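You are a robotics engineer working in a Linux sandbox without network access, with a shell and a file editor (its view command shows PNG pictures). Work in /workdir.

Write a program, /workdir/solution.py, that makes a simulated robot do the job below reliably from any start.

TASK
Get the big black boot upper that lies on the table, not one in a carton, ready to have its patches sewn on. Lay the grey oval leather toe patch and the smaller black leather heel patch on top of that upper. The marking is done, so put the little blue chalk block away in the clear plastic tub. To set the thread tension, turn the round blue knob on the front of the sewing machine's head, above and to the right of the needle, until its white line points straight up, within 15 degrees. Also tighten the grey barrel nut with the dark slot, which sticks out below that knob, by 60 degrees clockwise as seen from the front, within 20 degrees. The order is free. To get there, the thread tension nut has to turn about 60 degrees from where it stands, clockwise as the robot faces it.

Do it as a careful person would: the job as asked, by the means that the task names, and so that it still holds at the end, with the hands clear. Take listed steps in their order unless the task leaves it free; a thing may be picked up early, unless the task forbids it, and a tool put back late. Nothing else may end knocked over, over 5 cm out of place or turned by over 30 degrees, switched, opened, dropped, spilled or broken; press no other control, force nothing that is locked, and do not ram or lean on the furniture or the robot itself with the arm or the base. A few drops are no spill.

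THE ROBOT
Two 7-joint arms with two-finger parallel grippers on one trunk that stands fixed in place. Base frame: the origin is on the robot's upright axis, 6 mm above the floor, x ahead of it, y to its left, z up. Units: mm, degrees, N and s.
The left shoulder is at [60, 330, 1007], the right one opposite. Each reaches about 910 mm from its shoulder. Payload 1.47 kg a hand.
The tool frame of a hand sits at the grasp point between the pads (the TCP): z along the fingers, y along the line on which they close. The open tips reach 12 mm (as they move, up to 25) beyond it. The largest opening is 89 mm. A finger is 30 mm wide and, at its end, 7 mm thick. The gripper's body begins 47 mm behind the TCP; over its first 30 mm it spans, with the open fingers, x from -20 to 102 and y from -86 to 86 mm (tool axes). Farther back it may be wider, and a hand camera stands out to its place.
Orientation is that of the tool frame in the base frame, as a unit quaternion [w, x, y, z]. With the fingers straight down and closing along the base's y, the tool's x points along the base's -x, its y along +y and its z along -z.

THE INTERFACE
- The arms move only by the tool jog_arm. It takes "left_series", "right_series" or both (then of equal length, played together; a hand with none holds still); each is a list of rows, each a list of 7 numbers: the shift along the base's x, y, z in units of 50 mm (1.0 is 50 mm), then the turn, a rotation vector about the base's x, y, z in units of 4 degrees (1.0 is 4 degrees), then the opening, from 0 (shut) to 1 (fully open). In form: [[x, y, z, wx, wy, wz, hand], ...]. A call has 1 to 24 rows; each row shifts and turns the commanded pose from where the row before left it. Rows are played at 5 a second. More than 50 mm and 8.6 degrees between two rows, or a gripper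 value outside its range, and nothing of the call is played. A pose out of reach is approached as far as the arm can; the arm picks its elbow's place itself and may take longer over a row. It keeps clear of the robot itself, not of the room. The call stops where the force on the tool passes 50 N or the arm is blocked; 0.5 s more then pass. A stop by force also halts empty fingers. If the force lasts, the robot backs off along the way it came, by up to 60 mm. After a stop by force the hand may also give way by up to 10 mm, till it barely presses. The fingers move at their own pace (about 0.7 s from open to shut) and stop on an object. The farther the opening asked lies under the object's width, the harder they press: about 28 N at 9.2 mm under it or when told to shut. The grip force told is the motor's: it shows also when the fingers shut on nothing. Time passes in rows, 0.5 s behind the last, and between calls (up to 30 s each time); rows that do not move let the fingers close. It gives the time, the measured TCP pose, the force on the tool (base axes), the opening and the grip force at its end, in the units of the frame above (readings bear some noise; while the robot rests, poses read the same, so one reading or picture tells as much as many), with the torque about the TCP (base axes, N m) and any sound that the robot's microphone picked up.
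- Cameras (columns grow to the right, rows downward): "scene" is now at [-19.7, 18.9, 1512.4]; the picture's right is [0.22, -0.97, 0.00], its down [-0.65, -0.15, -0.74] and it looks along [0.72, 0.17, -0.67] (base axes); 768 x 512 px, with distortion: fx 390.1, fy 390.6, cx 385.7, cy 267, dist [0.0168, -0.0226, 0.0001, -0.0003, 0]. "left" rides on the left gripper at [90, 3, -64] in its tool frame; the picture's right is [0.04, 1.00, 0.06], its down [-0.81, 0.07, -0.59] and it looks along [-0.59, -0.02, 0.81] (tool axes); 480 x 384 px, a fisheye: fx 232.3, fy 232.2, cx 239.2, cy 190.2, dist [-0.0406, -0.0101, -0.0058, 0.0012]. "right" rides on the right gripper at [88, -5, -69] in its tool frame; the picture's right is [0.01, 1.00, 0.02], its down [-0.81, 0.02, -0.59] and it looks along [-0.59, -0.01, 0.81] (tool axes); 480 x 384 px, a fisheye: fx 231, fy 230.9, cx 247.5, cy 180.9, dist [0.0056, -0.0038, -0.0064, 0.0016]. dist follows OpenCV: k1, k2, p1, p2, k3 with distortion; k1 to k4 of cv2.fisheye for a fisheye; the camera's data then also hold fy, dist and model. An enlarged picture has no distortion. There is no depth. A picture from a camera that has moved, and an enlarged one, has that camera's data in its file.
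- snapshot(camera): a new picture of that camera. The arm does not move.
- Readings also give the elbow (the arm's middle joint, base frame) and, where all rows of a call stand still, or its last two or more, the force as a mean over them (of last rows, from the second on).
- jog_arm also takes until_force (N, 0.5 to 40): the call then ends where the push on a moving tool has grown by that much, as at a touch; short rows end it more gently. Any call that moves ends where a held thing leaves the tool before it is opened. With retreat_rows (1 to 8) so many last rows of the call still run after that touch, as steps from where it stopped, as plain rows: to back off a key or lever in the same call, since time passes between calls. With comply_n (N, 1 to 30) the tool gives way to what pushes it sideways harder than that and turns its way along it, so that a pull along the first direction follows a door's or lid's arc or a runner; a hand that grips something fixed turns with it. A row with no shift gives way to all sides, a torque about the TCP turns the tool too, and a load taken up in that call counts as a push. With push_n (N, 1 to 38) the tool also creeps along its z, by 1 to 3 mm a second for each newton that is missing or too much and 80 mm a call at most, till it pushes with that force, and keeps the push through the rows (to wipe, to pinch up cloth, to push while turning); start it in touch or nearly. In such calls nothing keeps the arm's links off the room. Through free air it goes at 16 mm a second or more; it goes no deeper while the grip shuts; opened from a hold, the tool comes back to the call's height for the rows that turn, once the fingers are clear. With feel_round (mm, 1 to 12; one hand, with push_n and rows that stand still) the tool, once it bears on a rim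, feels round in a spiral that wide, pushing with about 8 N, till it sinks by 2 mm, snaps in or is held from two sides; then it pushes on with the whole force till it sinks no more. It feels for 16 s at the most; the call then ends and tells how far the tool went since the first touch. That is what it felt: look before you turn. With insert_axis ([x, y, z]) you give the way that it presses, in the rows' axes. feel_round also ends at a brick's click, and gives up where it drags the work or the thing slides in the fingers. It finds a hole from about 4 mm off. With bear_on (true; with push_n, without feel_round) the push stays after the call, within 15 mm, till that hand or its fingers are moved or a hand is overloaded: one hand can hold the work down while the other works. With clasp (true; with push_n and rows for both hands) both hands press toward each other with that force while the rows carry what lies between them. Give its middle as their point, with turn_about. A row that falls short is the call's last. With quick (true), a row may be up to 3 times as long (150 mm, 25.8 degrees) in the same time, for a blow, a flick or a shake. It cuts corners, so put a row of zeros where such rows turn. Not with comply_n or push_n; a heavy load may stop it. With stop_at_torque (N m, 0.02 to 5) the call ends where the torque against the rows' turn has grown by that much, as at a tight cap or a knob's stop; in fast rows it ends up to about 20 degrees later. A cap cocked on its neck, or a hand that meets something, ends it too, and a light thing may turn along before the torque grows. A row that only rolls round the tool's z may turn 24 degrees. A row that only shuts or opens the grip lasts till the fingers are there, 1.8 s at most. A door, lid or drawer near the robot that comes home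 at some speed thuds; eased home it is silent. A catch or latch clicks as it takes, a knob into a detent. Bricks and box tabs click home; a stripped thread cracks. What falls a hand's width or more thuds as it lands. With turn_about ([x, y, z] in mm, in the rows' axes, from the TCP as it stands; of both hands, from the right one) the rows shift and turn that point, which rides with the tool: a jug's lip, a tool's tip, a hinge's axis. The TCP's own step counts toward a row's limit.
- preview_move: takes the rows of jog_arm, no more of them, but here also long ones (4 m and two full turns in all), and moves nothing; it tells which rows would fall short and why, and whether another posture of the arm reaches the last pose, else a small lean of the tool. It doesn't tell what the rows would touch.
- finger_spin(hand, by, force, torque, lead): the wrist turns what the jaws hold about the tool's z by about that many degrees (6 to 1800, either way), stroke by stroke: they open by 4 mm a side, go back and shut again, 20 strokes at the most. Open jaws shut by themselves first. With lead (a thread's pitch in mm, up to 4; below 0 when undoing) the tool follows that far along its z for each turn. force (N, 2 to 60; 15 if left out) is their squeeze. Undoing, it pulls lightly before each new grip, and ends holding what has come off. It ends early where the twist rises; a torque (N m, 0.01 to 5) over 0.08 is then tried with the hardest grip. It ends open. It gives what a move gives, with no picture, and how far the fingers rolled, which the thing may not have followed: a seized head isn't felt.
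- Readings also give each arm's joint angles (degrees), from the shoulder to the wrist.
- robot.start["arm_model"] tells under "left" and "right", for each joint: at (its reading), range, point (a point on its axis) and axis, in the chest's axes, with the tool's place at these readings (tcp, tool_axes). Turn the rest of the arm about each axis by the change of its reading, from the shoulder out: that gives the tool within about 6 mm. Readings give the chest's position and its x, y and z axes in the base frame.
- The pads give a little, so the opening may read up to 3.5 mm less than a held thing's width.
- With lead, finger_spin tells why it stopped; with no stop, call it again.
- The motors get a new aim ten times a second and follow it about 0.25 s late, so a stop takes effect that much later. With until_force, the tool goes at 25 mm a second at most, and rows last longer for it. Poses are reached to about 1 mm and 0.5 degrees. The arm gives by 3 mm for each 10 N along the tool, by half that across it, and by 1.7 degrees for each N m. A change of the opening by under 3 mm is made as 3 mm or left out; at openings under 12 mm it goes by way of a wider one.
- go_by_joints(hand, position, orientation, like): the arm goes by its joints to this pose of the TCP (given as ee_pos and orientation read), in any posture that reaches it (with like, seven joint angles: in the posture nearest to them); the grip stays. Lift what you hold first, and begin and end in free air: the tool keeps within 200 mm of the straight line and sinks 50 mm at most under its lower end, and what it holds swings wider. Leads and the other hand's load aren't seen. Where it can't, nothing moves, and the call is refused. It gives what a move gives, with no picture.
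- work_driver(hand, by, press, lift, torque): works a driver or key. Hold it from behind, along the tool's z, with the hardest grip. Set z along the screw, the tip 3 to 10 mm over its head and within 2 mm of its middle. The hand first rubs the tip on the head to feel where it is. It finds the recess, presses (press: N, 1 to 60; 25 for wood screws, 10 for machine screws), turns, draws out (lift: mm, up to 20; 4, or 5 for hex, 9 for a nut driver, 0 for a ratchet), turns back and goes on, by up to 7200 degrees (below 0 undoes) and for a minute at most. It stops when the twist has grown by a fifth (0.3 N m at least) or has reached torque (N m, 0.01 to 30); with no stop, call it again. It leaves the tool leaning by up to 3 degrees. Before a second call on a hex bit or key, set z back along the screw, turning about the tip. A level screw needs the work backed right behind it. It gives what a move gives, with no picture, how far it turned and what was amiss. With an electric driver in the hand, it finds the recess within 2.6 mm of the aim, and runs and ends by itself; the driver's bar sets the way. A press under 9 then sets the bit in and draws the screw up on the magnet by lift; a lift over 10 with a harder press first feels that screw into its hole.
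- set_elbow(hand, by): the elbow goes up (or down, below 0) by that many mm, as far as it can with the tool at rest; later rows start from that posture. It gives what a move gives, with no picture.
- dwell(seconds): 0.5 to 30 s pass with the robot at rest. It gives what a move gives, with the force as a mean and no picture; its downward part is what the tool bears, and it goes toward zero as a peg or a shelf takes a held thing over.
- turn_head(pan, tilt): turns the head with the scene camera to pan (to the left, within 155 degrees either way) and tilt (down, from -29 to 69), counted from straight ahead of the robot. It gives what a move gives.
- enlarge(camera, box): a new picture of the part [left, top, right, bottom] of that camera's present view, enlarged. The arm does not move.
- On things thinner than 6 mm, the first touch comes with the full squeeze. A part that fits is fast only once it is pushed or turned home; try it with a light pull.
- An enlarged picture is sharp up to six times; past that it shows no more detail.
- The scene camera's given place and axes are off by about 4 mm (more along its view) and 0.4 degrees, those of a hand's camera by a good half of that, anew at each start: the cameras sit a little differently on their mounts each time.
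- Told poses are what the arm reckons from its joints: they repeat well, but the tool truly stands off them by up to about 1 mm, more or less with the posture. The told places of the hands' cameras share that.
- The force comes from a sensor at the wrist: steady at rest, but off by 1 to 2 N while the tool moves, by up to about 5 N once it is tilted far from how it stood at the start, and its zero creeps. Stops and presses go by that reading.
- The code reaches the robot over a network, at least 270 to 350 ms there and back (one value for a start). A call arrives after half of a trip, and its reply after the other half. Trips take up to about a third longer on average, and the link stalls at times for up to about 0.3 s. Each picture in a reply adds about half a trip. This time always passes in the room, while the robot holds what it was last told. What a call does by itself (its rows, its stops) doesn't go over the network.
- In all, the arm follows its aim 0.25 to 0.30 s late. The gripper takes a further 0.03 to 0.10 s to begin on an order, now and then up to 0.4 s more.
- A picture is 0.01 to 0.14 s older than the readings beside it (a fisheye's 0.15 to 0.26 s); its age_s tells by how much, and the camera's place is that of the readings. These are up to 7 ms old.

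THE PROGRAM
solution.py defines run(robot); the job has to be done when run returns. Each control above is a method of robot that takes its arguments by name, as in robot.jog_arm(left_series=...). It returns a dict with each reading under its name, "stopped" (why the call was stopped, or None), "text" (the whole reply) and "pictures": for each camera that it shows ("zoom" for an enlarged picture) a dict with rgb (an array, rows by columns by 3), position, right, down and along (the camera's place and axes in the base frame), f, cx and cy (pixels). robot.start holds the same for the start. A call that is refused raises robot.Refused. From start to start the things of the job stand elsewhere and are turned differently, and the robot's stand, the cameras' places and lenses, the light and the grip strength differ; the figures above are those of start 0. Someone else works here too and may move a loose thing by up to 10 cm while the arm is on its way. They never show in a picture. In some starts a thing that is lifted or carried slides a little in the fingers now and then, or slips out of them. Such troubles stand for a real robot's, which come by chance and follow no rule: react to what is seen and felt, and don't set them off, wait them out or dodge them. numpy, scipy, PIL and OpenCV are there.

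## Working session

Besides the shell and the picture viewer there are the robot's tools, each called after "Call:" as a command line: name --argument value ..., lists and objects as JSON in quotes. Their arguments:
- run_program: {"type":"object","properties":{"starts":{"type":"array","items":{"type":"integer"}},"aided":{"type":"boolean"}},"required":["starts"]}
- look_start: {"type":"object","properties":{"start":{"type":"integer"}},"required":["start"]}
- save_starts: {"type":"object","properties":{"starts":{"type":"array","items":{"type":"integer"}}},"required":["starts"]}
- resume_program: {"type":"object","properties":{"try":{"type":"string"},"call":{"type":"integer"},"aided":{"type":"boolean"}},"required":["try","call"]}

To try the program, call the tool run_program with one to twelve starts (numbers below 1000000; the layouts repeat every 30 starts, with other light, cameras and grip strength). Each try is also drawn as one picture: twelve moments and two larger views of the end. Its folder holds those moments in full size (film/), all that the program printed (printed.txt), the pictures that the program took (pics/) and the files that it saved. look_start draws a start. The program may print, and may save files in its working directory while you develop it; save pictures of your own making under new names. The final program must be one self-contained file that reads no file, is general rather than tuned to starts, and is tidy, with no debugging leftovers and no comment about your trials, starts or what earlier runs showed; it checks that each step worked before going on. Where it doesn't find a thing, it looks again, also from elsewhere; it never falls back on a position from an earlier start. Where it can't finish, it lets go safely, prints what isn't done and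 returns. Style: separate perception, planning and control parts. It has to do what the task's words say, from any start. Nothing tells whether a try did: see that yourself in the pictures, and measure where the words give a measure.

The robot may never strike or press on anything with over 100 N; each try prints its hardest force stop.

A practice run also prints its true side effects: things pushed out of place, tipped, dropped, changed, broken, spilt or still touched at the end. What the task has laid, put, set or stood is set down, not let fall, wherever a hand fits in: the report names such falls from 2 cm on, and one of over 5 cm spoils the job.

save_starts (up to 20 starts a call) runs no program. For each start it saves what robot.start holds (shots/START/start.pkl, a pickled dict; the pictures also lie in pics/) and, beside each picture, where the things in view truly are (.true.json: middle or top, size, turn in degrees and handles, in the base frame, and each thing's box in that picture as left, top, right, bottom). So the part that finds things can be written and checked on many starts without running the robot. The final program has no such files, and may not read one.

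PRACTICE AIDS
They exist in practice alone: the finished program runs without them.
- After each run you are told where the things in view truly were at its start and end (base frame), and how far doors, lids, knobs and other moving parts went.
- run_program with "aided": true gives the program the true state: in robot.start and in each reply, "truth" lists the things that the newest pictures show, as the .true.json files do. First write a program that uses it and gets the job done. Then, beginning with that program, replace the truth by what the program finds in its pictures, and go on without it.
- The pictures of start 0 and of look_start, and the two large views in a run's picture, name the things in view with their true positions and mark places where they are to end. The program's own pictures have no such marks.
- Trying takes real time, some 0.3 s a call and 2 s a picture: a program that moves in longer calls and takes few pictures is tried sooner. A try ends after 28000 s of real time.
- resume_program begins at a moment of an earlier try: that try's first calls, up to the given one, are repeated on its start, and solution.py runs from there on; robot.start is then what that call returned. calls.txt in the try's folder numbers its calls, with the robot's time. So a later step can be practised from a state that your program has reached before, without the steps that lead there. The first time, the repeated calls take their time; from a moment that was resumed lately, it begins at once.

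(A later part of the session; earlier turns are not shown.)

```bash
cd /workdir && wc -l src/* dev/* && cat src/a_common.py
```

```text
  209 src/a_common.py
  324 src/b_perception.py
  335 src/c_planning.py
  100 src/d_control.py
  271 src/e_job.py
    4 dev/build.sh
   12 dev/e1.py
   19 dev/e2.py
   20 dev/e3.py
   16 dev/e4.py
   23 dev/e5.py
   35 dev/e6.py
   19 dev/g1.py
   56 dev/harness.py
   15 dev/io_.py
    8 dev/k1.py
  158 dev/lib.py
    2 dev/mk.sh
    9 dev/mont.py
   35 dev/t1.py
   35 dev/t2.py
    8 dev/v1.py
   47 dev/v2.py
 1760 total
"""Get a boot upper ready for sewing.

The robot sets the blue knob, tightens the tension nut, lays the two leather
patches on the upper and puts the chalk into the tub.

Units are mm, degrees and N. Nearly everything is reckoned in the *bench frame*,
which is found anew in every run: its origin lies on the table top under the
root of the blue knob, x points into the machine's front, y to the left, z up.

Parts: geometry and shapes, perception (pictures in, places out), planning
(places in, poses and postures out), control (talks to the robot), the job.
"""
import itertools
from dataclasses import dataclass

import cv2
import numpy as np
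from scipy import ndimage, optimize
from scipy.spatial.transform import Rotation

# =============================================================================
# Geometry and shapes
# =============================================================================

X, Y, Z = np.eye(3)
HANDS = ("left", "right")
CUBE_CORNERS = np.array(list(itertools.product((-1.0, 1.0), repeat=3)))

# The sewing machine and its table, in the bench frame.
LANDMARKS = {
    "warning label": ("yellow", (20, -123, 351)),
    "knob": ("blue", (-13, 0, 368)),
    "speed dial": ("blue", (7, -284, 176)),
    "bed sticker": ("blue", (-19, -166, 0)),
    "power switch": ("red", (-11, -296, 363)),
}
KNOB_FACE = np.array([-19.0, 0.0, 368.0])
KNOB_DEPTH, KNOB_RADIUS = 12.0, 16.0
NUT_FACE = np.array([-25.0, 46.5, 296.5])
SLOT_LENGTH, SLOT_WIDTH = 6.0, 1.2
MACHINE_BOXES = np.array([
    [(-10, 70, 255), (180, 185, 470)],      # head
    [(12, -400, 245), (140, 70, 520)],      # arm, keys and handwheel
    [(-15, -320, 335), (30, -190, 470)],    # control panel
    [(-3, -320, 0), (140, -130, 335)],      # pillar with its dials
    [(-56, -315, 60), (0, -135, 95)],       # reverse lever
    [(20, 35, 0), (100, 125, 200)],         # post
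    [(20, 85, 175), (100, 145, 260)],       # needle and roller foot
    [(-10, -1200, 0), (400, -380, 130)],    # bobbin tray and winder
    [(190, -1200, 0), (500, -340, 1000)],   # thread stand
], float)
CONTROL_BOXES = np.array([
    [(-20, -17, 351), (15, 17, 385)],       # knob
    [(-27, 28, 278), (15, 65, 315)],        # nut
], float)
TABLE_BOXES = np.array([
    [(-160, -1200, -700), (362, 630, 0)],
    [(-800, -1200, -700), (-160, -275, 0)],
], float)

# The robot's shoulder bar and its neck with the head, in the base frame.
BODY_BOXES = np.array([
    [(-150, -420, 0), (140, 420, 800)],
    [(-200, -90, 800), (0, 90, 1600)],
], float)

# Nominal sizes of the loose things; the pictures give the actual scale.
CHALK_STANDING = np.array([29.0, 17.5, 29.0])
CHALK_LYING = np.array([29.0, 29.0, 17.5])
CHALK_EDGE_RADIUS = 3.0
TUB_RIM_RADIUS, TUB_FOOT_RADIUS, TUB_HEIGHT = 46.5, 36.5, 77.0
UPPER_HEIGHT = 70.0
PATCH_AREA = (4000.0, 7800.0)

FULL_OPENING = 89.0
FINGER_WIDTH = 30.0


class Trouble(Exception):
    """A step did not go as planned."""


def unit(vector):
    vector = np.asarray(vector, float)
    return vector / np.linalg.norm(vector, axis=-1, keepdims=True)


def turn(axis, degrees):
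    return Rotation.from_rotvec(unit(axis) * np.radians(degrees)).as_matrix()


def wrapped(degrees, period=360.0):
    return (degrees + period / 2) % period - period / 2


def bearing(vector):
    return float(np.degrees(np.arctan2(vector[1], vector[0])))


def compass(count):
    """Evenly spread unit vectors in the plane."""
    angles = np.arange(count) * 2 * np.pi / count
    return np.stack([np.cos(angles), np.sin(angles)], -1)


def at_height(xy, z=0.0):
    xy = np.asarray(xy, float)
    return np.concatenate([xy, np.full(xy.shape[:-1] + (1,), z)], -1)


@dataclass(frozen=True)
class Pose:
    """A frame: its origin p and its axes as the columns of R."""
    p: np.ndarray
    R: np.ndarray

    def __matmul__(self, other):
        return Pose(self.place(other.p), self.R @ other.R)

    def place(self, points):
        return np.asarray(points, float) @ self.R.T + self.p

    def inverse(self):
        return Pose(-self.R.T @ self.p, self.R.T)

    def shifted(self, by):
        return Pose(self.p + by, self.R)

    def advanced(self, distance):
        return self.shifted(distance * self.R[:, 2])

    def rolled(self, degrees):
        return Pose(self.p, self.R @ turn(Z, degrees))

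    def step_to(self, other):
        """The shift and the rotation vector (degrees) that lead to another pose."""
        return other.p - self.p, Rotation.from_matrix(other.R @ self.R.T).as_rotvec(degrees=True)


def tip_reach(opening):
    """How far the finger tips stand out beyond the TCP."""
    return float(np.interp(opening, (0, 18, 30, 45, 65, 89), (24.5, 25.0, 24.8, 23.5, 19.8, 12.0)))


def hand_spheres(opening):
    """Spheres (x, y, z, radius) in the tool frame that fill the hand and its camera."""
    half, tip = opening / 2, tip_reach(opening)
    knuckle = (np.interp(opening, (18, 45, 89), (48, 46, 38)), np.interp(opening, (18, 45, 89), (72, 77, 83)))
    finger = [(x, half + 3.5, tip - back, 3.5) for x in (-12, 0, 12) for back in np.arange(3.5, 42, 7)]
    finger += [(x, half + 10, tip - back, 4.5) for x in (-5, 5) for back in range(13, 48, 8)]
    finger += [(x, half + 9, tip - back, 6) for x in (-9, 9) for back in (48, 58, 68)]
    finger += [(x, half + out, tip - back, 6.5) for x in (-3, 3)
               for out, back in np.vstack([np.linspace((12, 46), (27, 60), 4), np.linspace((32, 63), knuckle, 4)])]
    finger += [(x, y, -59, 12) for x in (-16, 0, 16) for y in (8, 24, 40)]
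    finger += [(0, 22, -82, 32), (0, 18, -120, 34)]
    middle = [(0, 0, z, 42) for z in (-150, -190, -230)] + [(91, 0, -80, 23), (60, 0, -103, 10)]
    return np.vstack([finger, np.multiply(finger, (1, -1, 1, 1)), middle])


def box_distance(points, boxes):
    """The distance of each point from the nearest box; negative inside of one."""
    points = np.asarray(points)[..., None, :]
    outside = np.maximum(boxes[:, 0] - points, points - boxes[:, 1])
    return (np.linalg.norm(np.maximum(outside, 0), axis=-1) + np.minimum(outside.max(-1), 0)).min(-1)


@dataclass(frozen=True)
class Sheet:
    """A flat thing as seen from above."""
    outline: np.ndarray
    centre: np.ndarray
    heading: float      # of its long axis
    area: float

    def depth_of(self, xy):
        """How far a point lies inside of the outline; negative outside."""
        return cv2.pointPolygonTest(self.outline.astype(np.float32), (float(xy[0]), float(xy[1])), True)


@dataclass(frozen=True)
class Chalk:
    pose: Pose
    size: np.ndarray

    def corner_centres(self):
        """The centres of the spheres that round its corners."""
        return self.pose.place(CUBE_CORNERS * (self.size / 2 - CHALK_EDGE_RADIUS))


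@dataclass(frozen=True)
class Tub:
    centre: np.ndarray
    scale: float

    @property
    def height(self):
        return TUB_HEIGHT * self.scale

    def holds(self, chalk):
        return np.linalg.norm(chalk.pose.p[:2] - self.centre) < TUB_FOOT_RADIUS * self.scale

    def wall_distance(self, points):
        section = np.stack([np.linalg.norm(points[..., :2] - self.centre, axis=-1), points[..., 2]], -1)
        foot = np.array([TUB_FOOT_RADIUS, 0]) * self.scale - (1.5, 0)
        wall = np.array([TUB_RIM_RADIUS - TUB_FOOT_RADIUS, TUB_HEIGHT]) * self.scale
        share = np.clip((section - foot) @ wall / (wall @ wall), 0, 1)
        return np.linalg.norm(section - foot - share[..., None] * wall, axis=-1) - 1.0
```

```bash
cd /workdir && cat src/b_perception.py
```

```text
# =============================================================================
# Perception
# =============================================================================

class Picture:
    """A camera picture, with the camera's place given in a chosen frame.

    own_hand holds spheres (x, y, z, radius) of the hand that carries the camera.
    """

    def __init__(self, data, frame, own_hand=()):
        into_frame = frame.inverse()
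        self.rgb = np.asarray(data["rgb"], np.float32)
        self.size = np.array(self.rgb.shape[1::-1])
        self.eye = into_frame.place(data["position"])
        self.axes = np.array([data["right"], data["down"], data["along"]]) @ into_frame.R.T
        self.focal = np.array([data["f"], data.get("fy", data["f"])])
        self.middle = np.array([data["cx"], data["cy"]])
        self.fisheye = data.get("model") == "fisheye"
        self.distortion = np.array(data.get("dist", np.zeros(5)), float)
        self.own_hand = own_hand

    def pixels(self, points):
        x, y, z = np.moveaxis((np.asarray(points, float) - self.eye) @ self.axes.T, -1, 0)
        k = self.distortion
        if self.fisheye:
            radius = np.hypot(x, y) + 1e-9
            angle = np.arctan2(radius, z)
            gain = angle * np.polyval([*k[::-1], 1], angle ** 2) / radius
        else:
            z = np.maximum(z, 1e-3)
            gain = np.polyval([k[4], k[1], k[0], 1], np.minimum((x * x + y * y) / z ** 2, 2)) / z
        return np.stack([x * gain, y * gain], -1) * self.focal + self.middle

    def rays(self, pixels):
        matrix = np.array([[self.focal[0], 0, self.middle[0]], [0, self.focal[1], self.middle[1]], [0, 0, 1]])
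        undistort = cv2.fisheye.undistortPoints if self.fisheye else cv2.undistortPoints
        flat = undistort(np.array(pixels, float).reshape(-1, 1, 2), matrix, self.distortion)
        return unit(at_height(flat.reshape(-1, 2), 1.0) @ self.axes)

    def box_round(self, points):
        """The part of the picture that holds the points, as a box to enlarge."""
        pixels = self.pixels(points)
        middle = (pixels.min(0) + pixels.max(0)) / 2
        half = np.clip(np.ptp(pixels, axis=0), self.size[0] / 6, self.size) / 2
        middle = np.clip(middle, half, self.size - half)
        return [int(round(edge)) for edge in (*(middle - half), *(middle + half))]

    def colours_at(self, points):
        pixels = np.clip(self.pixels(points), -1, self.size).astype(np.float32)
        return cv2.remap(self.rgb, pixels, None, cv2.INTER_LINEAR, borderMode=cv2.BORDER_REPLICATE)

    def shows(self, points):
        """Which points lie in the picture, hidden neither by the machine nor by the hand."""
        pixels = self.pixels(points)
        shown = ((pixels >= 1) & (pixels <= self.size - 2)).all(-1)
        sight = points - self.eye + 1e-6
        for low, high in MACHINE_BOXES:
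            first, second = (low - self.eye) / sight, (high - self.eye) / sight
            enters, leaves = np.minimum(first, second).max(-1), np.maximum(first, second).min(-1)
            shown &= np.maximum(enters, 0) > np.minimum(leaves, 1)
        sight = unit(sight)
        if self.fisheye:
            shown &= sight @ self.axes[2] > np.cos(np.radians(58))
        for *centre, radius in self.own_hand:
            offset = centre - self.eye
            if offset @ self.axes[2] > radius + 10:
                shown &= sight @ offset < np.sqrt(offset @ offset - (radius + 5) ** 2)
        return shown


class FlatView:
    """A picture redrawn to scale on a plane, between two corners in the plane's coordinates."""

    def __init__(self, picture, low, high, step, origin=(0, 0, 0), axes=(X, Y)):
        self.picture, self.low, self.step = picture, np.array(low, float), step
        grid = np.meshgrid(np.arange(low[0], high[0], step), np.arange(low[1], high[1], step))
        self.grid = np.stack(grid, -1)
        self.points = origin + self.grid @ np.array(axes)
        self.rgb = picture.colours_at(self.points)

    def coordinates(self, pixels):
        return self.low + np.asarray(pixels, float) * self.step

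    def sample(self, image, coordinates):
        pixels = (coordinates - self.low) / self.step
        return ndimage.map_coordinates(image, [pixels[..., 1], pixels[..., 0]], order=1, mode="nearest")

    def blurred(self, image, sigma):
        return cv2.GaussianBlur(np.float32(image), (0, 0), sigma / self.step)

    def grown(self, mask, by):
        """The mask widened by so many mm, or narrowed if that is negative."""
        if by < 0:
            return ~self.grown(~mask, -by)
        return cv2.distanceTransform(np.uint8(~mask), cv2.DIST_L2, 5) * self.step <= by

    def opened(self, mask, radius):
        return self.grown(self.grown(mask, -radius), radius)

    def filled(self, sheet):
        corners = np.int32(np.round((sheet.outline - self.low) / self.step))
        return cv2.fillPoly(np.zeros(self.grid.shape[:2], np.uint8), [corners], 1) > 0

    def open_table(self):
        """Where the table's top is in sight."""
        return self.picture.shows(self.points) & (box_distance(self.points, TABLE_BOXES) <= 0)

    def sheets(self, mask, least_area):
        """The mask's regions, the largest first."""
        found = []
        for contour in contours(mask):
            outline = self.coordinates(contour)
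            m = cv2.moments(outline.astype(np.float32))
            if m["m00"] >= least_area:
                centre = np.array([m["m10"], m["m01"]]) / m["m00"]
                found.append(Sheet(outline, centre, bearing((m["mu20"] - m["mu02"], 2 * m["mu11"])) / 2, m["m00"]))
        return sorted(found, key=lambda sheet: -sheet.area)


def contours(mask):
    found = cv2.findContours(np.uint8(mask), cv2.RETR_EXTERNAL, cv2.CHAIN_APPROX_NONE)[0]
    return [contour[:, 0] for contour in found if len(contour) > 4]


def colour_mask(rgb, colour):
    r, g, b = np.moveaxis(cv2.GaussianBlur(rgb, (0, 0), 0.7) + 4, -1, 0)
    if colour == "blue":
        return (b > 1.6 * r) & (b > 1.15 * g) & (b > 35)
    if colour == "yellow":
        return (g > 1.9 * b) & (g > 0.68 * r) & (r > 0.85 * g) & (r > 80)
    return (r > 2.2 * g) & (r > 2 * b) & (g < 1.5 * b) & (r > 60)


def blob_centres(picture, colour):
    moments = [cv2.moments(cv2.convexHull(contour)) for contour in contours(colour_mask(picture.rgb, colour))]
    least_area = (picture.focal[0] / 80) ** 2
    return np.array([(m["m10"] / m["m00"], m["m01"] / m["m00"]) for m in moments if m["m00"] > least_area])


def bench_pose(numbers):
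    return Pose(np.array(numbers[:3]), turn(Z, numbers[3]))


def find_bench(picture):
    """The bench frame, from the machine's coloured parts in a picture given in the base frame."""
    blobs = {colour: blob_centres(picture, colour) for colour in ("yellow", "blue", "red")}
    if not len(blobs["yellow"]) or not len(blobs["blue"]):
        return None
    marks = [(blobs[colour], point) for colour, point in LANDMARKS.values() if len(blobs[colour])]
    label, knob = (np.array(LANDMARKS[name][1]) for name in ("warning label", "knob"))

    def misses(numbers):
        """From each landmark to the nearest blob of its colour, in mm across the view."""
        points = bench_pose(numbers).place([point for _, point in marks])
        offsets = [min(seen - pixel, key=np.linalg.norm) for (seen, _), pixel in zip(marks, picture.pixels(points))]
        return offsets / picture.focal * np.linalg.norm(points - picture.eye, axis=1)[:, None]

    guesses = []
    for to_label, to_knob in itertools.product(picture.rays(blobs["yellow"]), picture.rays(blobs["blue"])):
        if max(to_label[2], to_knob[2]) < -0.05:
            knobs = np.arange(400, 1500, 4)[:, None] * to_knob
            spans = to_label * (knobs[:, 2:] + label[2] - knob[2]) / to_label[2] - knobs
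            best = np.abs(np.linalg.norm(spans, axis=1) - np.linalg.norm(label - knob)).argmin()
            yaw = bearing(spans[best]) - bearing(label - knob)
            guesses.append([*(picture.eye + knobs[best] - turn(Z, yaw) @ knob), yaw])
    guesses.sort(key=lambda guess: np.minimum(np.linalg.norm(misses(guess), axis=1), 60).sum())
    for guess in guesses[:5]:
        fit = optimize.least_squares(lambda numbers: misses(numbers).ravel(), guess, loss="cauchy", f_scale=5)
        if (np.linalg.norm(misses(fit.x), axis=1) < 6).sum() >= 4:
            return bench_pose(fit.x)
    return None


def front_view(picture, middle, half_width, step):
    """The machine's front round a point; coordinates run up and to the right, so bearings run clockwise."""
    return FlatView(picture, (-half_width,) * 2, (half_width,) * 2, step, middle, (Z, -Y))


def read_knob(picture, face):
    """The middle of the knob's face and its line's angle, clockwise from straight up."""
    body_view = front_view(picture, face + KNOB_DEPTH / 2 * X, 45, 0.2)
    bodies = body_view.sheets(colour_mask(body_view.rgb, "blue"), 2 * KNOB_RADIUS ** 2)
    view = front_view(picture, face, 45, 0.2)
    blue = colour_mask(view.rgb, "blue")
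    lines = view.sheets(view.opened(ndimage.binary_fill_holes(blue) & ~blue, 0.4), 8)
    lines = [line for line in lines if 4 < np.linalg.norm(line.outline - line.centre, axis=1).max() < 9]
    if not bodies or not lines:
        return None
    middle, line = bodies[0].centre, lines[0]
    outward = bearing(line.centre - middle)
    return face + middle[0] * Z - middle[1] * Y, wrapped(outward + wrapped(line.heading - outward, 180))


def read_nut(picture, face):
    """The middle of the nut's face and the angle of the slot in it, clockwise and within a half turn."""
    view = front_view(picture, face, 14, 0.15)
    grey = np.log(view.rgb.mean(-1) + 10)
    offsets = view.grid[:53, :53] - view.grid[26, 26]
    best_contrast, best = 0.15, None
    for angle in range(0, 180, 2):
        along, across = np.moveaxis(offsets @ turn(Z, angle)[:2, :2], -1, 0)

        def mean_over(part):
            return cv2.filter2D(grey, -1, np.float32(part / part.sum()))

        contrasts = []
        for half in (np.abs(along - SLOT_LENGTH * side / 4) < SLOT_LENGTH / 4 for side in (-1, 1)):
            slot = mean_over(half & (np.abs(across) < SLOT_WIDTH / 2))
            contrasts += [mean_over(half & (np.abs(across - side * SLOT_WIDTH) < SLOT_WIDTH / 2)) - slot
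                          for side in (-1, 1)]
        contrast = np.prod(np.maximum(contrasts, 0), axis=0) ** 0.25 * (np.linalg.norm(view.grid, axis=-1) < 8)
        if contrast.max() > best_contrast:
            up, right = view.grid.reshape(-1, 2)[contrast.argmax()]
            best_contrast, best = contrast.max(), (face + up * Z - right * Y, float(angle))
    return best


def leather_mask(view, table):
    """What is dark and colourless, measured against the white table."""
    rgb = view.blurred(view.rgb, 1.0)
    grey = rgb.mean(-1)
    white = np.median(rgb[table & (grey >= np.percentile(grey[table], 70))], axis=0)
    shade = rgb / white
    return (shade.mean(-1) < 0.6) & (np.ptp(shade, axis=-1) < 0.3 * shade.max(-1) + 0.02)


def find_upper(picture):
    """The part of the boot upper that lies over the table."""
    view = FlatView(picture, (-170, -400), (370, 640), 2.0)
    table = view.open_table()
    if not table.any():
        return None
    leather = ndimage.binary_fill_holes(leather_mask(view, table) & table)
    bulk = view.opened(leather | (view.grid[..., 0] < TABLE_BOXES[0, 0, 0] + 5), 44)
    uppers = view.sheets(leather & view.grown(bulk, 3), 30000)
    return uppers[0] if uppers else None


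def find_loose_leather(picture, upper, low=(-330, -560), high=(200, 640)):
    """Patches, or parts of patches, that lie beside the upper."""
    view = FlatView(picture, low, high, 1.5)
    table = view.open_table()
    if not table.any():
        return []
    loose = leather_mask(view, table) & table & ~view.grown(view.filled(upper), 4)
    return [sheet for sheet in view.sheets(view.opened(loose, 6), 400) if sheet.area < 2 * PATCH_AREA[1]]


def shadow(eye, points):
    """Where points appear on the table's plane when they are seen from the eye."""
    return eye[:2] + (points[..., :2] - eye[:2]) * eye[2] / (eye[2] - points[..., 2:])


def find_chalk(picture, near=None):
    """The chalk: the blue region whose outline fits a block that stands or lies on the table."""
    view = (FlatView(picture, (-170, -120), (420, 680), 1.5) if near is None
            else FlatView(picture, near - 70, near + 70, 0.4))
    directions = compass(36)

    def block(numbers, size):
        x, y, heading, scale = numbers
        return Chalk(Pose(np.array([x, y, size[2] * scale / 2]), turn(Z, heading)), size * scale)

    def misfit(numbers, size, extents):
        corners = block(numbers, size).corner_centres()
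        lift = picture.eye[2] / (picture.eye[2] - corners[:, 2:])
        slant = (corners[:, :2] - picture.eye[:2]) @ directions.T * lift / picture.eye[2]
        model = shadow(picture.eye, corners) @ directions.T + CHALK_EDGE_RADIUS * lift * np.hypot(1, slant)
        return np.append(model.max(0) - extents, 30 * (numbers[3] - 1))

    best_error, best = 2.5, None
    for blob in view.sheets(colour_mask(view.rgb, "blue") & picture.shows(view.points), 250)[:6]:
        extents = (blob.outline @ directions.T).max(0) + view.step / 2
        for size, heading in itertools.product((CHALK_STANDING, CHALK_LYING), (10, 55, 100, 145)):
            fit = optimize.least_squares(misfit, [*blob.centre, heading, 1], args=(size, extents),
                                         x_scale=(1, 1, 4, 0.05), max_nfev=25)
            chalk, error = block(fit.x, size), np.sqrt(np.mean(fit.fun ** 2))
            on_table = box_distance(at_height(fit.x[:2]), TABLE_BOXES) < 5
            if error < best_error and 0.8 < fit.x[3] < 1.2 and on_table:
                best_error, best = error, chalk
    return best


def tub_outline(eye, centres, scale):
    """Points on the outline of a tub at each centre, on the table's plane, and their outward normals."""
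    normals = compass(48)
    lift = eye[2] / (eye[2] - TUB_HEIGHT * scale)
    foot = centres[..., None, :] + TUB_FOOT_RADIUS * scale * normals
    rim = eye[:2] + (centres[..., None, :] + TUB_RIM_RADIUS * scale * normals - eye[:2]) * lift
    return np.where(((rim - foot) * normals).sum(-1, keepdims=True) > 0, rim, foot), normals


def find_tub(picture, near=None):
    """The clear tub: it dims the table a little all round its outline."""
    low, high = ((-140, 130), (345, 610)) if near is None else (near - 30, near + 30)
    corners = tub_outline(picture.eye, np.array([low, high], float), 1.1)[0].reshape(-1, 2)
    view = FlatView(picture, corners.min(0), corners.max(0), np.ptp(corners, axis=0).max() / 500)
    table = view.open_table()
    if not table.any():
        return None
    red = np.log(view.rgb[..., 0] + 5)
    usable = np.float32(view.grown(table & (red > np.percentile(red[table], 80) - 0.5), -2))

    def contrast(image, centres, scale, gap):
        points, normals = tub_outline(picture.eye, centres, scale)
        dimming = view.sample(image, points + gap * normals) - view.sample(image, points - gap * normals)
        weights = view.sample(usable, points + (gap + 2) * normals)
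        return (np.tanh(dimming / 0.05) * (dimming < 0.9) * weights).sum(-1) / np.maximum(weights.sum(-1), 30)

    grid = np.stack(np.meshgrid(*(np.arange(a, b, 2.5) for a, b in zip(low, high))), -1).reshape(-1, 2)
    numbers = np.append(grid[contrast(view.blurred(red, 2), grid, 1.0, 5).argmax()], 100.0)
    for gap in (3.0, 1.5):
        image = view.blurred(red, gap * 0.7)
        numbers = optimize.minimize(
            lambda n: -contrast(image, n[:2], n[2] / 100, gap / 2), numbers, method="Nelder-Mead",
            options={"initial_simplex": numbers + gap * np.vstack([np.zeros(3), np.eye(3)]), "xatol": 0.05}).x
    tub = Tub(numbers[:2], numbers[2] / 100)
    score = contrast(view.blurred(red, 1.2), tub.centre, tub.scale, 3)
    DEBUG["tub"] = score
    return tub if score > 0.55 and 0.85 < tub.scale < 1.15 else None


DEBUG = {}
```

```bash
cd /workdir && cat src/c_planning.py
```

```text
# =============================================================================
# Planning
# =============================================================================

JOINT_MARGIN = np.array([8, 8, 8, 35, 8, 6, 6])     # keeps the elbow a little bent, too
STAND_OFF = 55.0            # from the finger tips to a control that is being looked at
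LONGEST_STROKE = 80.0
PINCH_OPENING = 45.0
HOVER_HEIGHT = 135.0        # of the TCP over the table, for looking and for carrying
RELEASE_GAP = 7.0           # how much wider the fingers open inside the tub
# The flat panel beside the upper's buckles, along and across the upper from its middle.
PATCH_SEATS = ((-26.0, -27.0), (-106.0, -37.0))


class Arm:
    """The kinematics of one arm in the base frame. Postures come as rows of seven angles."""

    def __init__(self, readings, hand):
        model = readings["arm_model"][hand]
        chest = Pose(np.array(readings["chest position"]), np.array(readings["chest axes"]).T)
        self.known_posture = np.array(model["at"])
        self.low, self.high = np.array(model["range"]).T
        self.points = chest.place(model["point"])
        self.axes = unit(np.array(model["axis"]) @ chest.R.T)
        self.tool = chest @ Pose(np.array(model["tcp"]), np.array(model["tool_axes"]).T)
        self.shoulder = self.points[0]

    def forward(self, postures):
        """The tool's places and axes, and each joint's place and axis."""
        changes = np.radians(np.atleast_2d(postures) - self.known_posture)
        rotation, shift, points, axes = np.tile(np.eye(3), (len(changes), 1, 1)), 0, [], []
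        for change, point, axis in zip(changes.T, self.points, self.axes):
            points.append(rotation @ point + shift)
            axes.append(rotation @ axis)
            rotation = rotation @ Rotation.from_rotvec(np.outer(change, axis)).as_matrix()
            shift = points[-1] - rotation @ point
        return rotation @ self.tool.p + shift, rotation @ self.tool.R, np.stack(points, 1), np.stack(axes, 1)

    def pose_at(self, posture):
        places, rotations, _, _ = self.forward(posture)
        return Pose(places[0], rotations[0])

    def swing_for(self, heading):
        """The shoulder's angle that points the arm this way."""
        return wrapped(heading * np.sign(self.axes[0, 2]))

    def margins(self, postures):
        return np.minimum(postures - self.low - JOINT_MARGIN, self.high - 5 - postures)

    def settle(self, pose, postures, rounds, free=(1,) * 7):
        """Lead each posture to the pose by the least motion; also tells which arrive."""
        for _ in range(rounds):
            places, rotations, points, axes = self.forward(postures)
            twist = Rotation.from_matrix(pose.R @ rotations.transpose(0, 2, 1)).as_rotvec()
            error = np.hstack([(pose.p - places) / 300, twist])
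            arrived = np.abs(error).max(1) < 2e-3
            if arrived.all():
                break
            effect = np.concatenate([np.cross(axes, places[:, None] - points) / 300, axes], 2)
            effect *= np.array(free)[:, None]
            damped = effect.transpose(0, 2, 1) @ effect + 1e-3 * np.eye(6)
            change = np.degrees(effect @ np.linalg.solve(damped, error[..., None]))[..., 0]
            postures = postures + change / np.maximum(np.abs(change).max(1, keepdims=True) / 25, 1)
        return postures, arrived

    def postures_for(self, pose):
        """Postures that reach the pose, with the elbow and the wrist on various sides."""
        swing = self.swing_for(bearing(pose.advanced(-250).p - self.shoulder))
        seeds = np.array([(swing - elbow, 10, elbow, 110, *wrist, 0) for elbow in (0, -25, 25, -50, 50)
                          for wrist in ((0, 60), (0, -40), (100, 60), (-100, 60))], float)
        postures, arrived = self.settle(pose, seeds, 40, free=(1, 1, 0, 1, 1, 1, 1))
        return wrapped(postures[arrived])


@dataclass(frozen=True)
class Plan:
    """A hand, the posture in which it begins, and the poses that it then can pass in turn."""
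    hand: str
    posture: np.ndarray
    poses: list
    opening: float


def pointing_down(heading, lean=0.0):
    """Tool axes with the camera toward the heading and the finger tips leaning toward it."""
    return turn(Z, heading) @ turn(Y, -lean) @ np.diag([1.0, -1.0, -1.0])


def poses_along(poses, step=40.0, degrees=12.0):
    yield poses[0]
    for start, end in zip(poses, poses[1:]):
        shift, twist = start.step_to(end)
        count = int(max(np.linalg.norm(shift) / step, np.linalg.norm(twist) / degrees)) + 1
        for share in np.arange(1, count + 1) / count:
            yield Pose(start.p + share * shift, Rotation.from_rotvec(share * twist, degrees=True).as_matrix() @ start.R)


def hover_over(pose):
    """The pose drawn back along the fingers to the height for looking and carrying."""
    return pose.advanced((HOVER_HEIGHT - pose.p[2]) / pose.R[2, 2])


def patch_seats(upper):
    return [upper.centre + turn(Z, upper.heading)[:2, :2] @ seat for seat in PATCH_SEATS]


class Planner:
    """Chooses grips, postures and ways that the arms can reach and that keep clear of the room."""

    def __init__(self, readings):
        self.arms = {hand: Arm(readings, hand) for hand in HANDS}
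        self.bench = self.upper = self.tub = None

    def shoulder(self, hand):
        return self.bench.inverse().place(self.arms[hand].shoulder)

    def resting_posture(self, hand, work_heading, folded=False):
        """Beside the robot, out of the head camera's sight of the work."""
        heading = np.clip(work_heading + (105 if hand == "left" else -90), -165, 165)
        return np.array([self.arms[hand].swing_for(heading),
                         *((-20, 0, 90, 0, 110, -90) if folded else (30, 0, 65, 0, 110, -60))])

    # --- clearance

    def hand_clearance(self, poses, opening):
        """The least gap between the hand and the machine or the tub, on a way through the poses."""
        spheres = hand_spheres(opening)
        points = np.array([pose.place(spheres[:, :3]) for pose in poses_along(poses, 15, 8)])
        gaps = box_distance(points, MACHINE_BOXES)
        if self.tub:
            gaps = np.minimum(gaps, self.tub.wall_distance(points))
        return (gaps - spheres[:, 3]).min()

    def link_clearance(self, hand, postures):
        """For each posture, the least gap between the arm's links and the room or the robot's body."""
        joints = self.arms[hand].forward(postures)[2]
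        points = np.linspace(joints[:, 3], joints[:, 4], 6, axis=1)
        room = box_distance(self.bench.inverse().place(points), np.vstack([MACHINE_BOXES, TABLE_BOXES]))
        return np.minimum(room, box_distance(points, BODY_BOXES)).min(1) - 70

    def travel_clearance(self, hand, postures):
        """For each posture, the least gap to anything, the loose things on the table included."""
        places, rotations, _, _ = self.arms[hand].forward(postures)
        spheres = np.array([(0, -40, -10, 40), (0, 40, -10, 40), (0, -50, -65, 42), (0, 50, -65, 42),
                            (0, 0, -130, 58), (0, 0, -210, 58), (85, 0, -82, 32)], float)
        points = places[:, None] + spheres[:, :3] @ rotations.transpose(0, 2, 1)
        boxes = np.vstack([MACHINE_BOXES, CONTROL_BOXES, TABLE_BOXES + 90 * Z])
        gaps = np.minimum(box_distance(self.bench.inverse().place(points), boxes), box_distance(points, BODY_BOXES))
        gaps = np.minimum(gaps, np.linalg.norm((points - self.arms[hand].shoulder)[..., :2], axis=-1) - 90)
        return np.minimum((gaps - spheres[:, 3]).min(1), self.link_clearance(hand, postures))

    # --- postures and routes

    def best_posture(self, hand, poses, present):
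        """The cost and the posture from which the arm passes all poses most easily, or None."""
        arm = self.arms[hand]
        way = [self.bench @ pose for pose in poses_along(poses)]
        nearby, arrived = arm.settle(way[0], present[None], 12)
        first = postures = np.vstack([nearby[arrived], arm.postures_for(way[0])])
        strain = np.zeros(len(first))
        for pose in way:
            if not len(postures):
                return None
            moved, arrived = arm.settle(pose, postures, 8)
            margins = arm.margins(moved)
            good = arrived & (margins.min(1) > 0) & (np.abs(moved - postures).max(1) < 40)
            good &= self.link_clearance(hand, moved) > 10
            wrist_locked = 10 / (np.abs(moved[:, 5]) + 10)
            strain = np.maximum(strain, (10 / (np.abs(margins) + 10)).sum(1) + wrist_locked)
            first, postures, strain = first[good], moved[good], strain[good]
        if not len(first):
            return None
        costs = strain + np.abs(first[:, 2]) / 250 + np.minimum(np.abs(first - present).max(1), 60) / 200
        return costs.min(), first[costs.argmin()]

    def choose(self, options, postures):
        """The cheapest Plan among options (penalty, hand, poses, opening, least gap of the hand)."""
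        best_cost, best = np.inf, None
        for penalty, hand, poses, opening, gap in sorted(options, key=lambda option: option[0]):
            if penalty + 0.7 > best_cost:
                break
            found = self.hand_clearance(poses, opening) >= gap and self.best_posture(hand, poses, postures[hand])
            if found and penalty + found[0] < best_cost:
                best_cost, best = penalty + found[0], Plan(hand, found[1], poses, opening)
        if best is None:
            raise Trouble("no arm can reach it safely")
        return best

    def route(self, hand, start, goal):
        """Postures, the goal last, between which the joints may simply move together."""
        needed = min(35, *self.travel_clearance(hand, np.array([start, goal]))) - 3

        def is_free(*postures):
            for a, b in zip(postures, postures[1:]):
                steps = np.linspace(a, b, int(np.abs(b - a).max() / 3) + 2)
                from_ends = np.minimum(np.abs(steps - start).max(1), np.abs(steps - goal).max(1))
                if (self.travel_clearance(hand, steps) < np.minimum(needed + from_ends / 2, 35)).any():
                    return False
            return True

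        if is_free(start, goal):
            return [goal]
        arm, random = self.arms[hand], np.random.default_rng(0)
        detours = start + (goal - start) * random.random((400, 7))
        detours[:, :4] += random.normal((0, -15, 0, 0), (30, 20, 0, 20), (400, 4))
        detours = np.clip(detours, arm.low + JOINT_MARGIN, arm.high - 10)
        for detour in sorted(detours, key=lambda d: np.abs(d - start)[:4].sum() + np.abs(d - goal)[:4].sum()):
            if is_free(start, detour, goal):
                return [detour, goal]
        raise Trouble("there is no free way for the arm")

    def legs(self, hand, start, goal):
        """Cut a joint motion into legs along which the tool runs nearly straight."""
        places = self.arms[hand].forward(np.linspace(start, goal, 9))[0]
        bulge = np.linalg.norm(places - np.linspace(places[0], places[-1], 9), axis=1).max()
        if bulge < 130 and places[:, 2].min() > places[[0, -1], 2].min() - 30:
            return [goal]
        return self.legs(hand, start, (start + goal) / 2) + self.legs(hand, (start + goal) / 2, goal)

    # --- the knob and the nut

    def plan_turning(self, face, opening, postures):
        """Its first pose stands off the control's face on its axis, in the middle of a stroke."""
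        options = []
        for hand, roll in itertools.product(HANDS, (0, -45, 45, -90, 90, 180)):
            away = Pose(face - (STAND_OFF + tip_reach(opening)) * X, np.array([Z, -Y, X]).T).rolled(roll)
            there, half = away.advanced(STAND_OFF + 15), LONGEST_STROKE / 2
            poses = [away, away.rolled(-half), there.rolled(-half), there.rolled(half), away.rolled(half)]
            options.append((abs(roll) / 300, hand, poses, opening, -np.inf))
        return self.choose(options, postures)

    # --- the patches

    def ways_onto_seat(self, hand, seat):
        """Penalties and poses with the finger tips on a seat, at about the upper's height."""
        outward = bearing(seat - self.shoulder(hand)[:2])
        for askew, side, lean in itertools.product((0, -20, 20, -40, 40), (0, 180), (10, 20, 30, 40)):
            heading = self.upper.heading + askew
            axes = pointing_down(heading + side, -lean if side else lean)
            pose = Pose(at_height(seat, UPPER_HEIGHT / 2), axes).advanced(-tip_reach(0))
            yield abs(askew) / 100 + lean / 40 + abs(wrapped(heading - outward)) / 1000, pose

    def plan_feeling(self, seat, postures):
        """Its poses: over the seat, and down on it."""
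        return self.choose([(penalty, hand, [pose.shifted(60 * Z), pose.shifted(-30 * Z)], 0.0, 15)
                            for hand in HANDS for penalty, pose in self.ways_onto_seat(hand, seat)], postures)

    def plan_patch(self, patch, seat, postures):
        """Its poses: over the patch, on it, over it, beside the seat, over the seat, and down on it."""
        options = []
        for askew, side in itertools.product((0, -12, 12, -24, 24, -45, 45, 90), (0, 180)):
            pinch = Pose(at_height(patch.centre, tip_reach(PINCH_OPENING)),
                         pointing_down(patch.heading + 90 + askew + side))
            hover = hover_over(pinch)
            if self.hand_clearance([hover, pinch], PINCH_OPENING) < 6:
                continue
            for hand in HANDS:
                for penalty, down in self.ways_onto_seat(hand, seat):
                    over = down.shifted((HOVER_HEIGHT - down.p[2]) * Z)
                    beside = over.shifted(min(hover.p[0] - over.p[0], 0) * X)
                    twist = np.linalg.norm(hover.step_to(over)[1])
                    options.append((penalty + abs(askew) / 60 + twist / 150, hand,
                                    [hover, pinch, hover, beside, over, down], PINCH_OPENING, 6))
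        return self.choose(options, postures)

    # --- the chalk

    def plan_overview(self, spot, postures):
        """Its pose lets a hand's camera look down on the table round a spot."""
        return self.choose([(abs(heading) / 100, hand, [Pose(at_height(spot - (160, 0), 330), pointing_down(heading, 38))],
                             FULL_OPENING, 40) for hand in HANDS for heading in (0, -30, 30)], postures)

    def way_into_tub(self, axes, held, width):
        """Poses from over the rim to as deep as the hand fits, and how high the chalk then is over the floor."""
        corners = np.c_[held.corner_centres(), np.full(8, CHALK_EDGE_RADIUS)]
        spheres = np.vstack([hand_spheres(width + RELEASE_GAP), corners])
        points, radii = spheres[:, :3] @ axes.T, spheres[:, 3]
        on_floor = at_height(self.tub.centre - (axes @ held.pose.p)[:2], -(points[:, 2] - radii).min())
        sideways = np.outer(np.arange(-20, 21, 2), np.cross(Z, axes[:, 1]))
        way = []
        for height in np.arange(self.tub.height - 5, -2, -2):
            places = on_floor + height * Z + sideways
            gaps = (self.tub.wall_distance(places[:, None] + points) - radii).min(1)
            if way and gaps.max() < 2:
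                break
            way.append(Pose(places[gaps.argmax()], axes))
        return [way[0].shifted(22 * Z), way[0], way[len(way) // 2], way[-1]], way[-1].p[2] - on_floor[2]

    def ways_into_tub(self, hand, held, width):
        """Penalties and ways into the tub, leaning no more than the arm's reach calls for."""
        outward = bearing(self.tub.centre - self.shoulder(hand)[:2])
        ways = []
        for lean in range(0, 61, 5):
            poses, fall = self.way_into_tub(pointing_down(outward, lean), held, width)
            if all(self.within_reach(hand, pose) for pose in poses):
                ways.append((fall / 30 + lean / 100, poses))
            if len(ways) == 2:
                break
        return ways

    def within_reach(self, hand, pose):
        arm = self.arms[hand]
        return (arm.margins(arm.postures_for(self.bench @ pose))[:, 3] > 5).any()

    def chalk_grips(self, chalk):
        """Penalties, poses and widths of grips that leave half of the chalk standing out of the fingers."""
        heading = bearing(chalk.pose.R[:, 0])
        for quarter, askew, lean in itertools.product(range(4), (0, -15, 15), range(-30, 51, 10)):
            width = chalk.size[1 - quarter % 2]
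            height = max(chalk.pose.p[2], 4 + FINGER_WIDTH / 2 * abs(np.sin(np.radians(lean))))
            tips = Pose(at_height(chalk.pose.p[:2], height), pointing_down(heading + 90 * quarter + askew, lean))
            yield abs(lean) / 40 + abs(askew) / 20 + width / 30, tips.advanced(-tip_reach(width)), width

    def plan_chalk_grip(self, chalk, postures):
        """Its poses: over the chalk, and round it. Only a hand that reaches the tub takes it."""
        hand = min(HANDS, key=lambda hand: np.linalg.norm(self.tub.centre - self.shoulder(hand)[:2]))
        return self.choose([(penalty, hand, [hover_over(grip), grip], width + 24, 7)
                            for penalty, grip, width in self.chalk_grips(chalk)], postures)

    def plan_chalk_release(self, hand, pose, held, width, posture):
        """Poses from the hand's present one to over the tub, and the way into it."""
        arm = self.arms[hand]
        for _, way in self.ways_into_tub(hand, held, width):
            shift, twist = pose.step_to(way[0])
            halfway = Pose(pose.p + shift / 2, Rotation.from_rotvec(twist / 2, degrees=True).as_matrix() @ pose.R)
            for carry in ([way[0]], [halfway.rolled(180), way[0]]):
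                postures, passes = posture[None], True
                for step in poses_along([pose, *carry, *way[1:]]):
                    postures, arrived = arm.settle(self.bench @ step, postures, 8)
                    passes &= arrived[0] and arm.margins(postures).min() > -4
                if passes:
                    return carry, way
        raise Trouble("the tub is out of reach")
```

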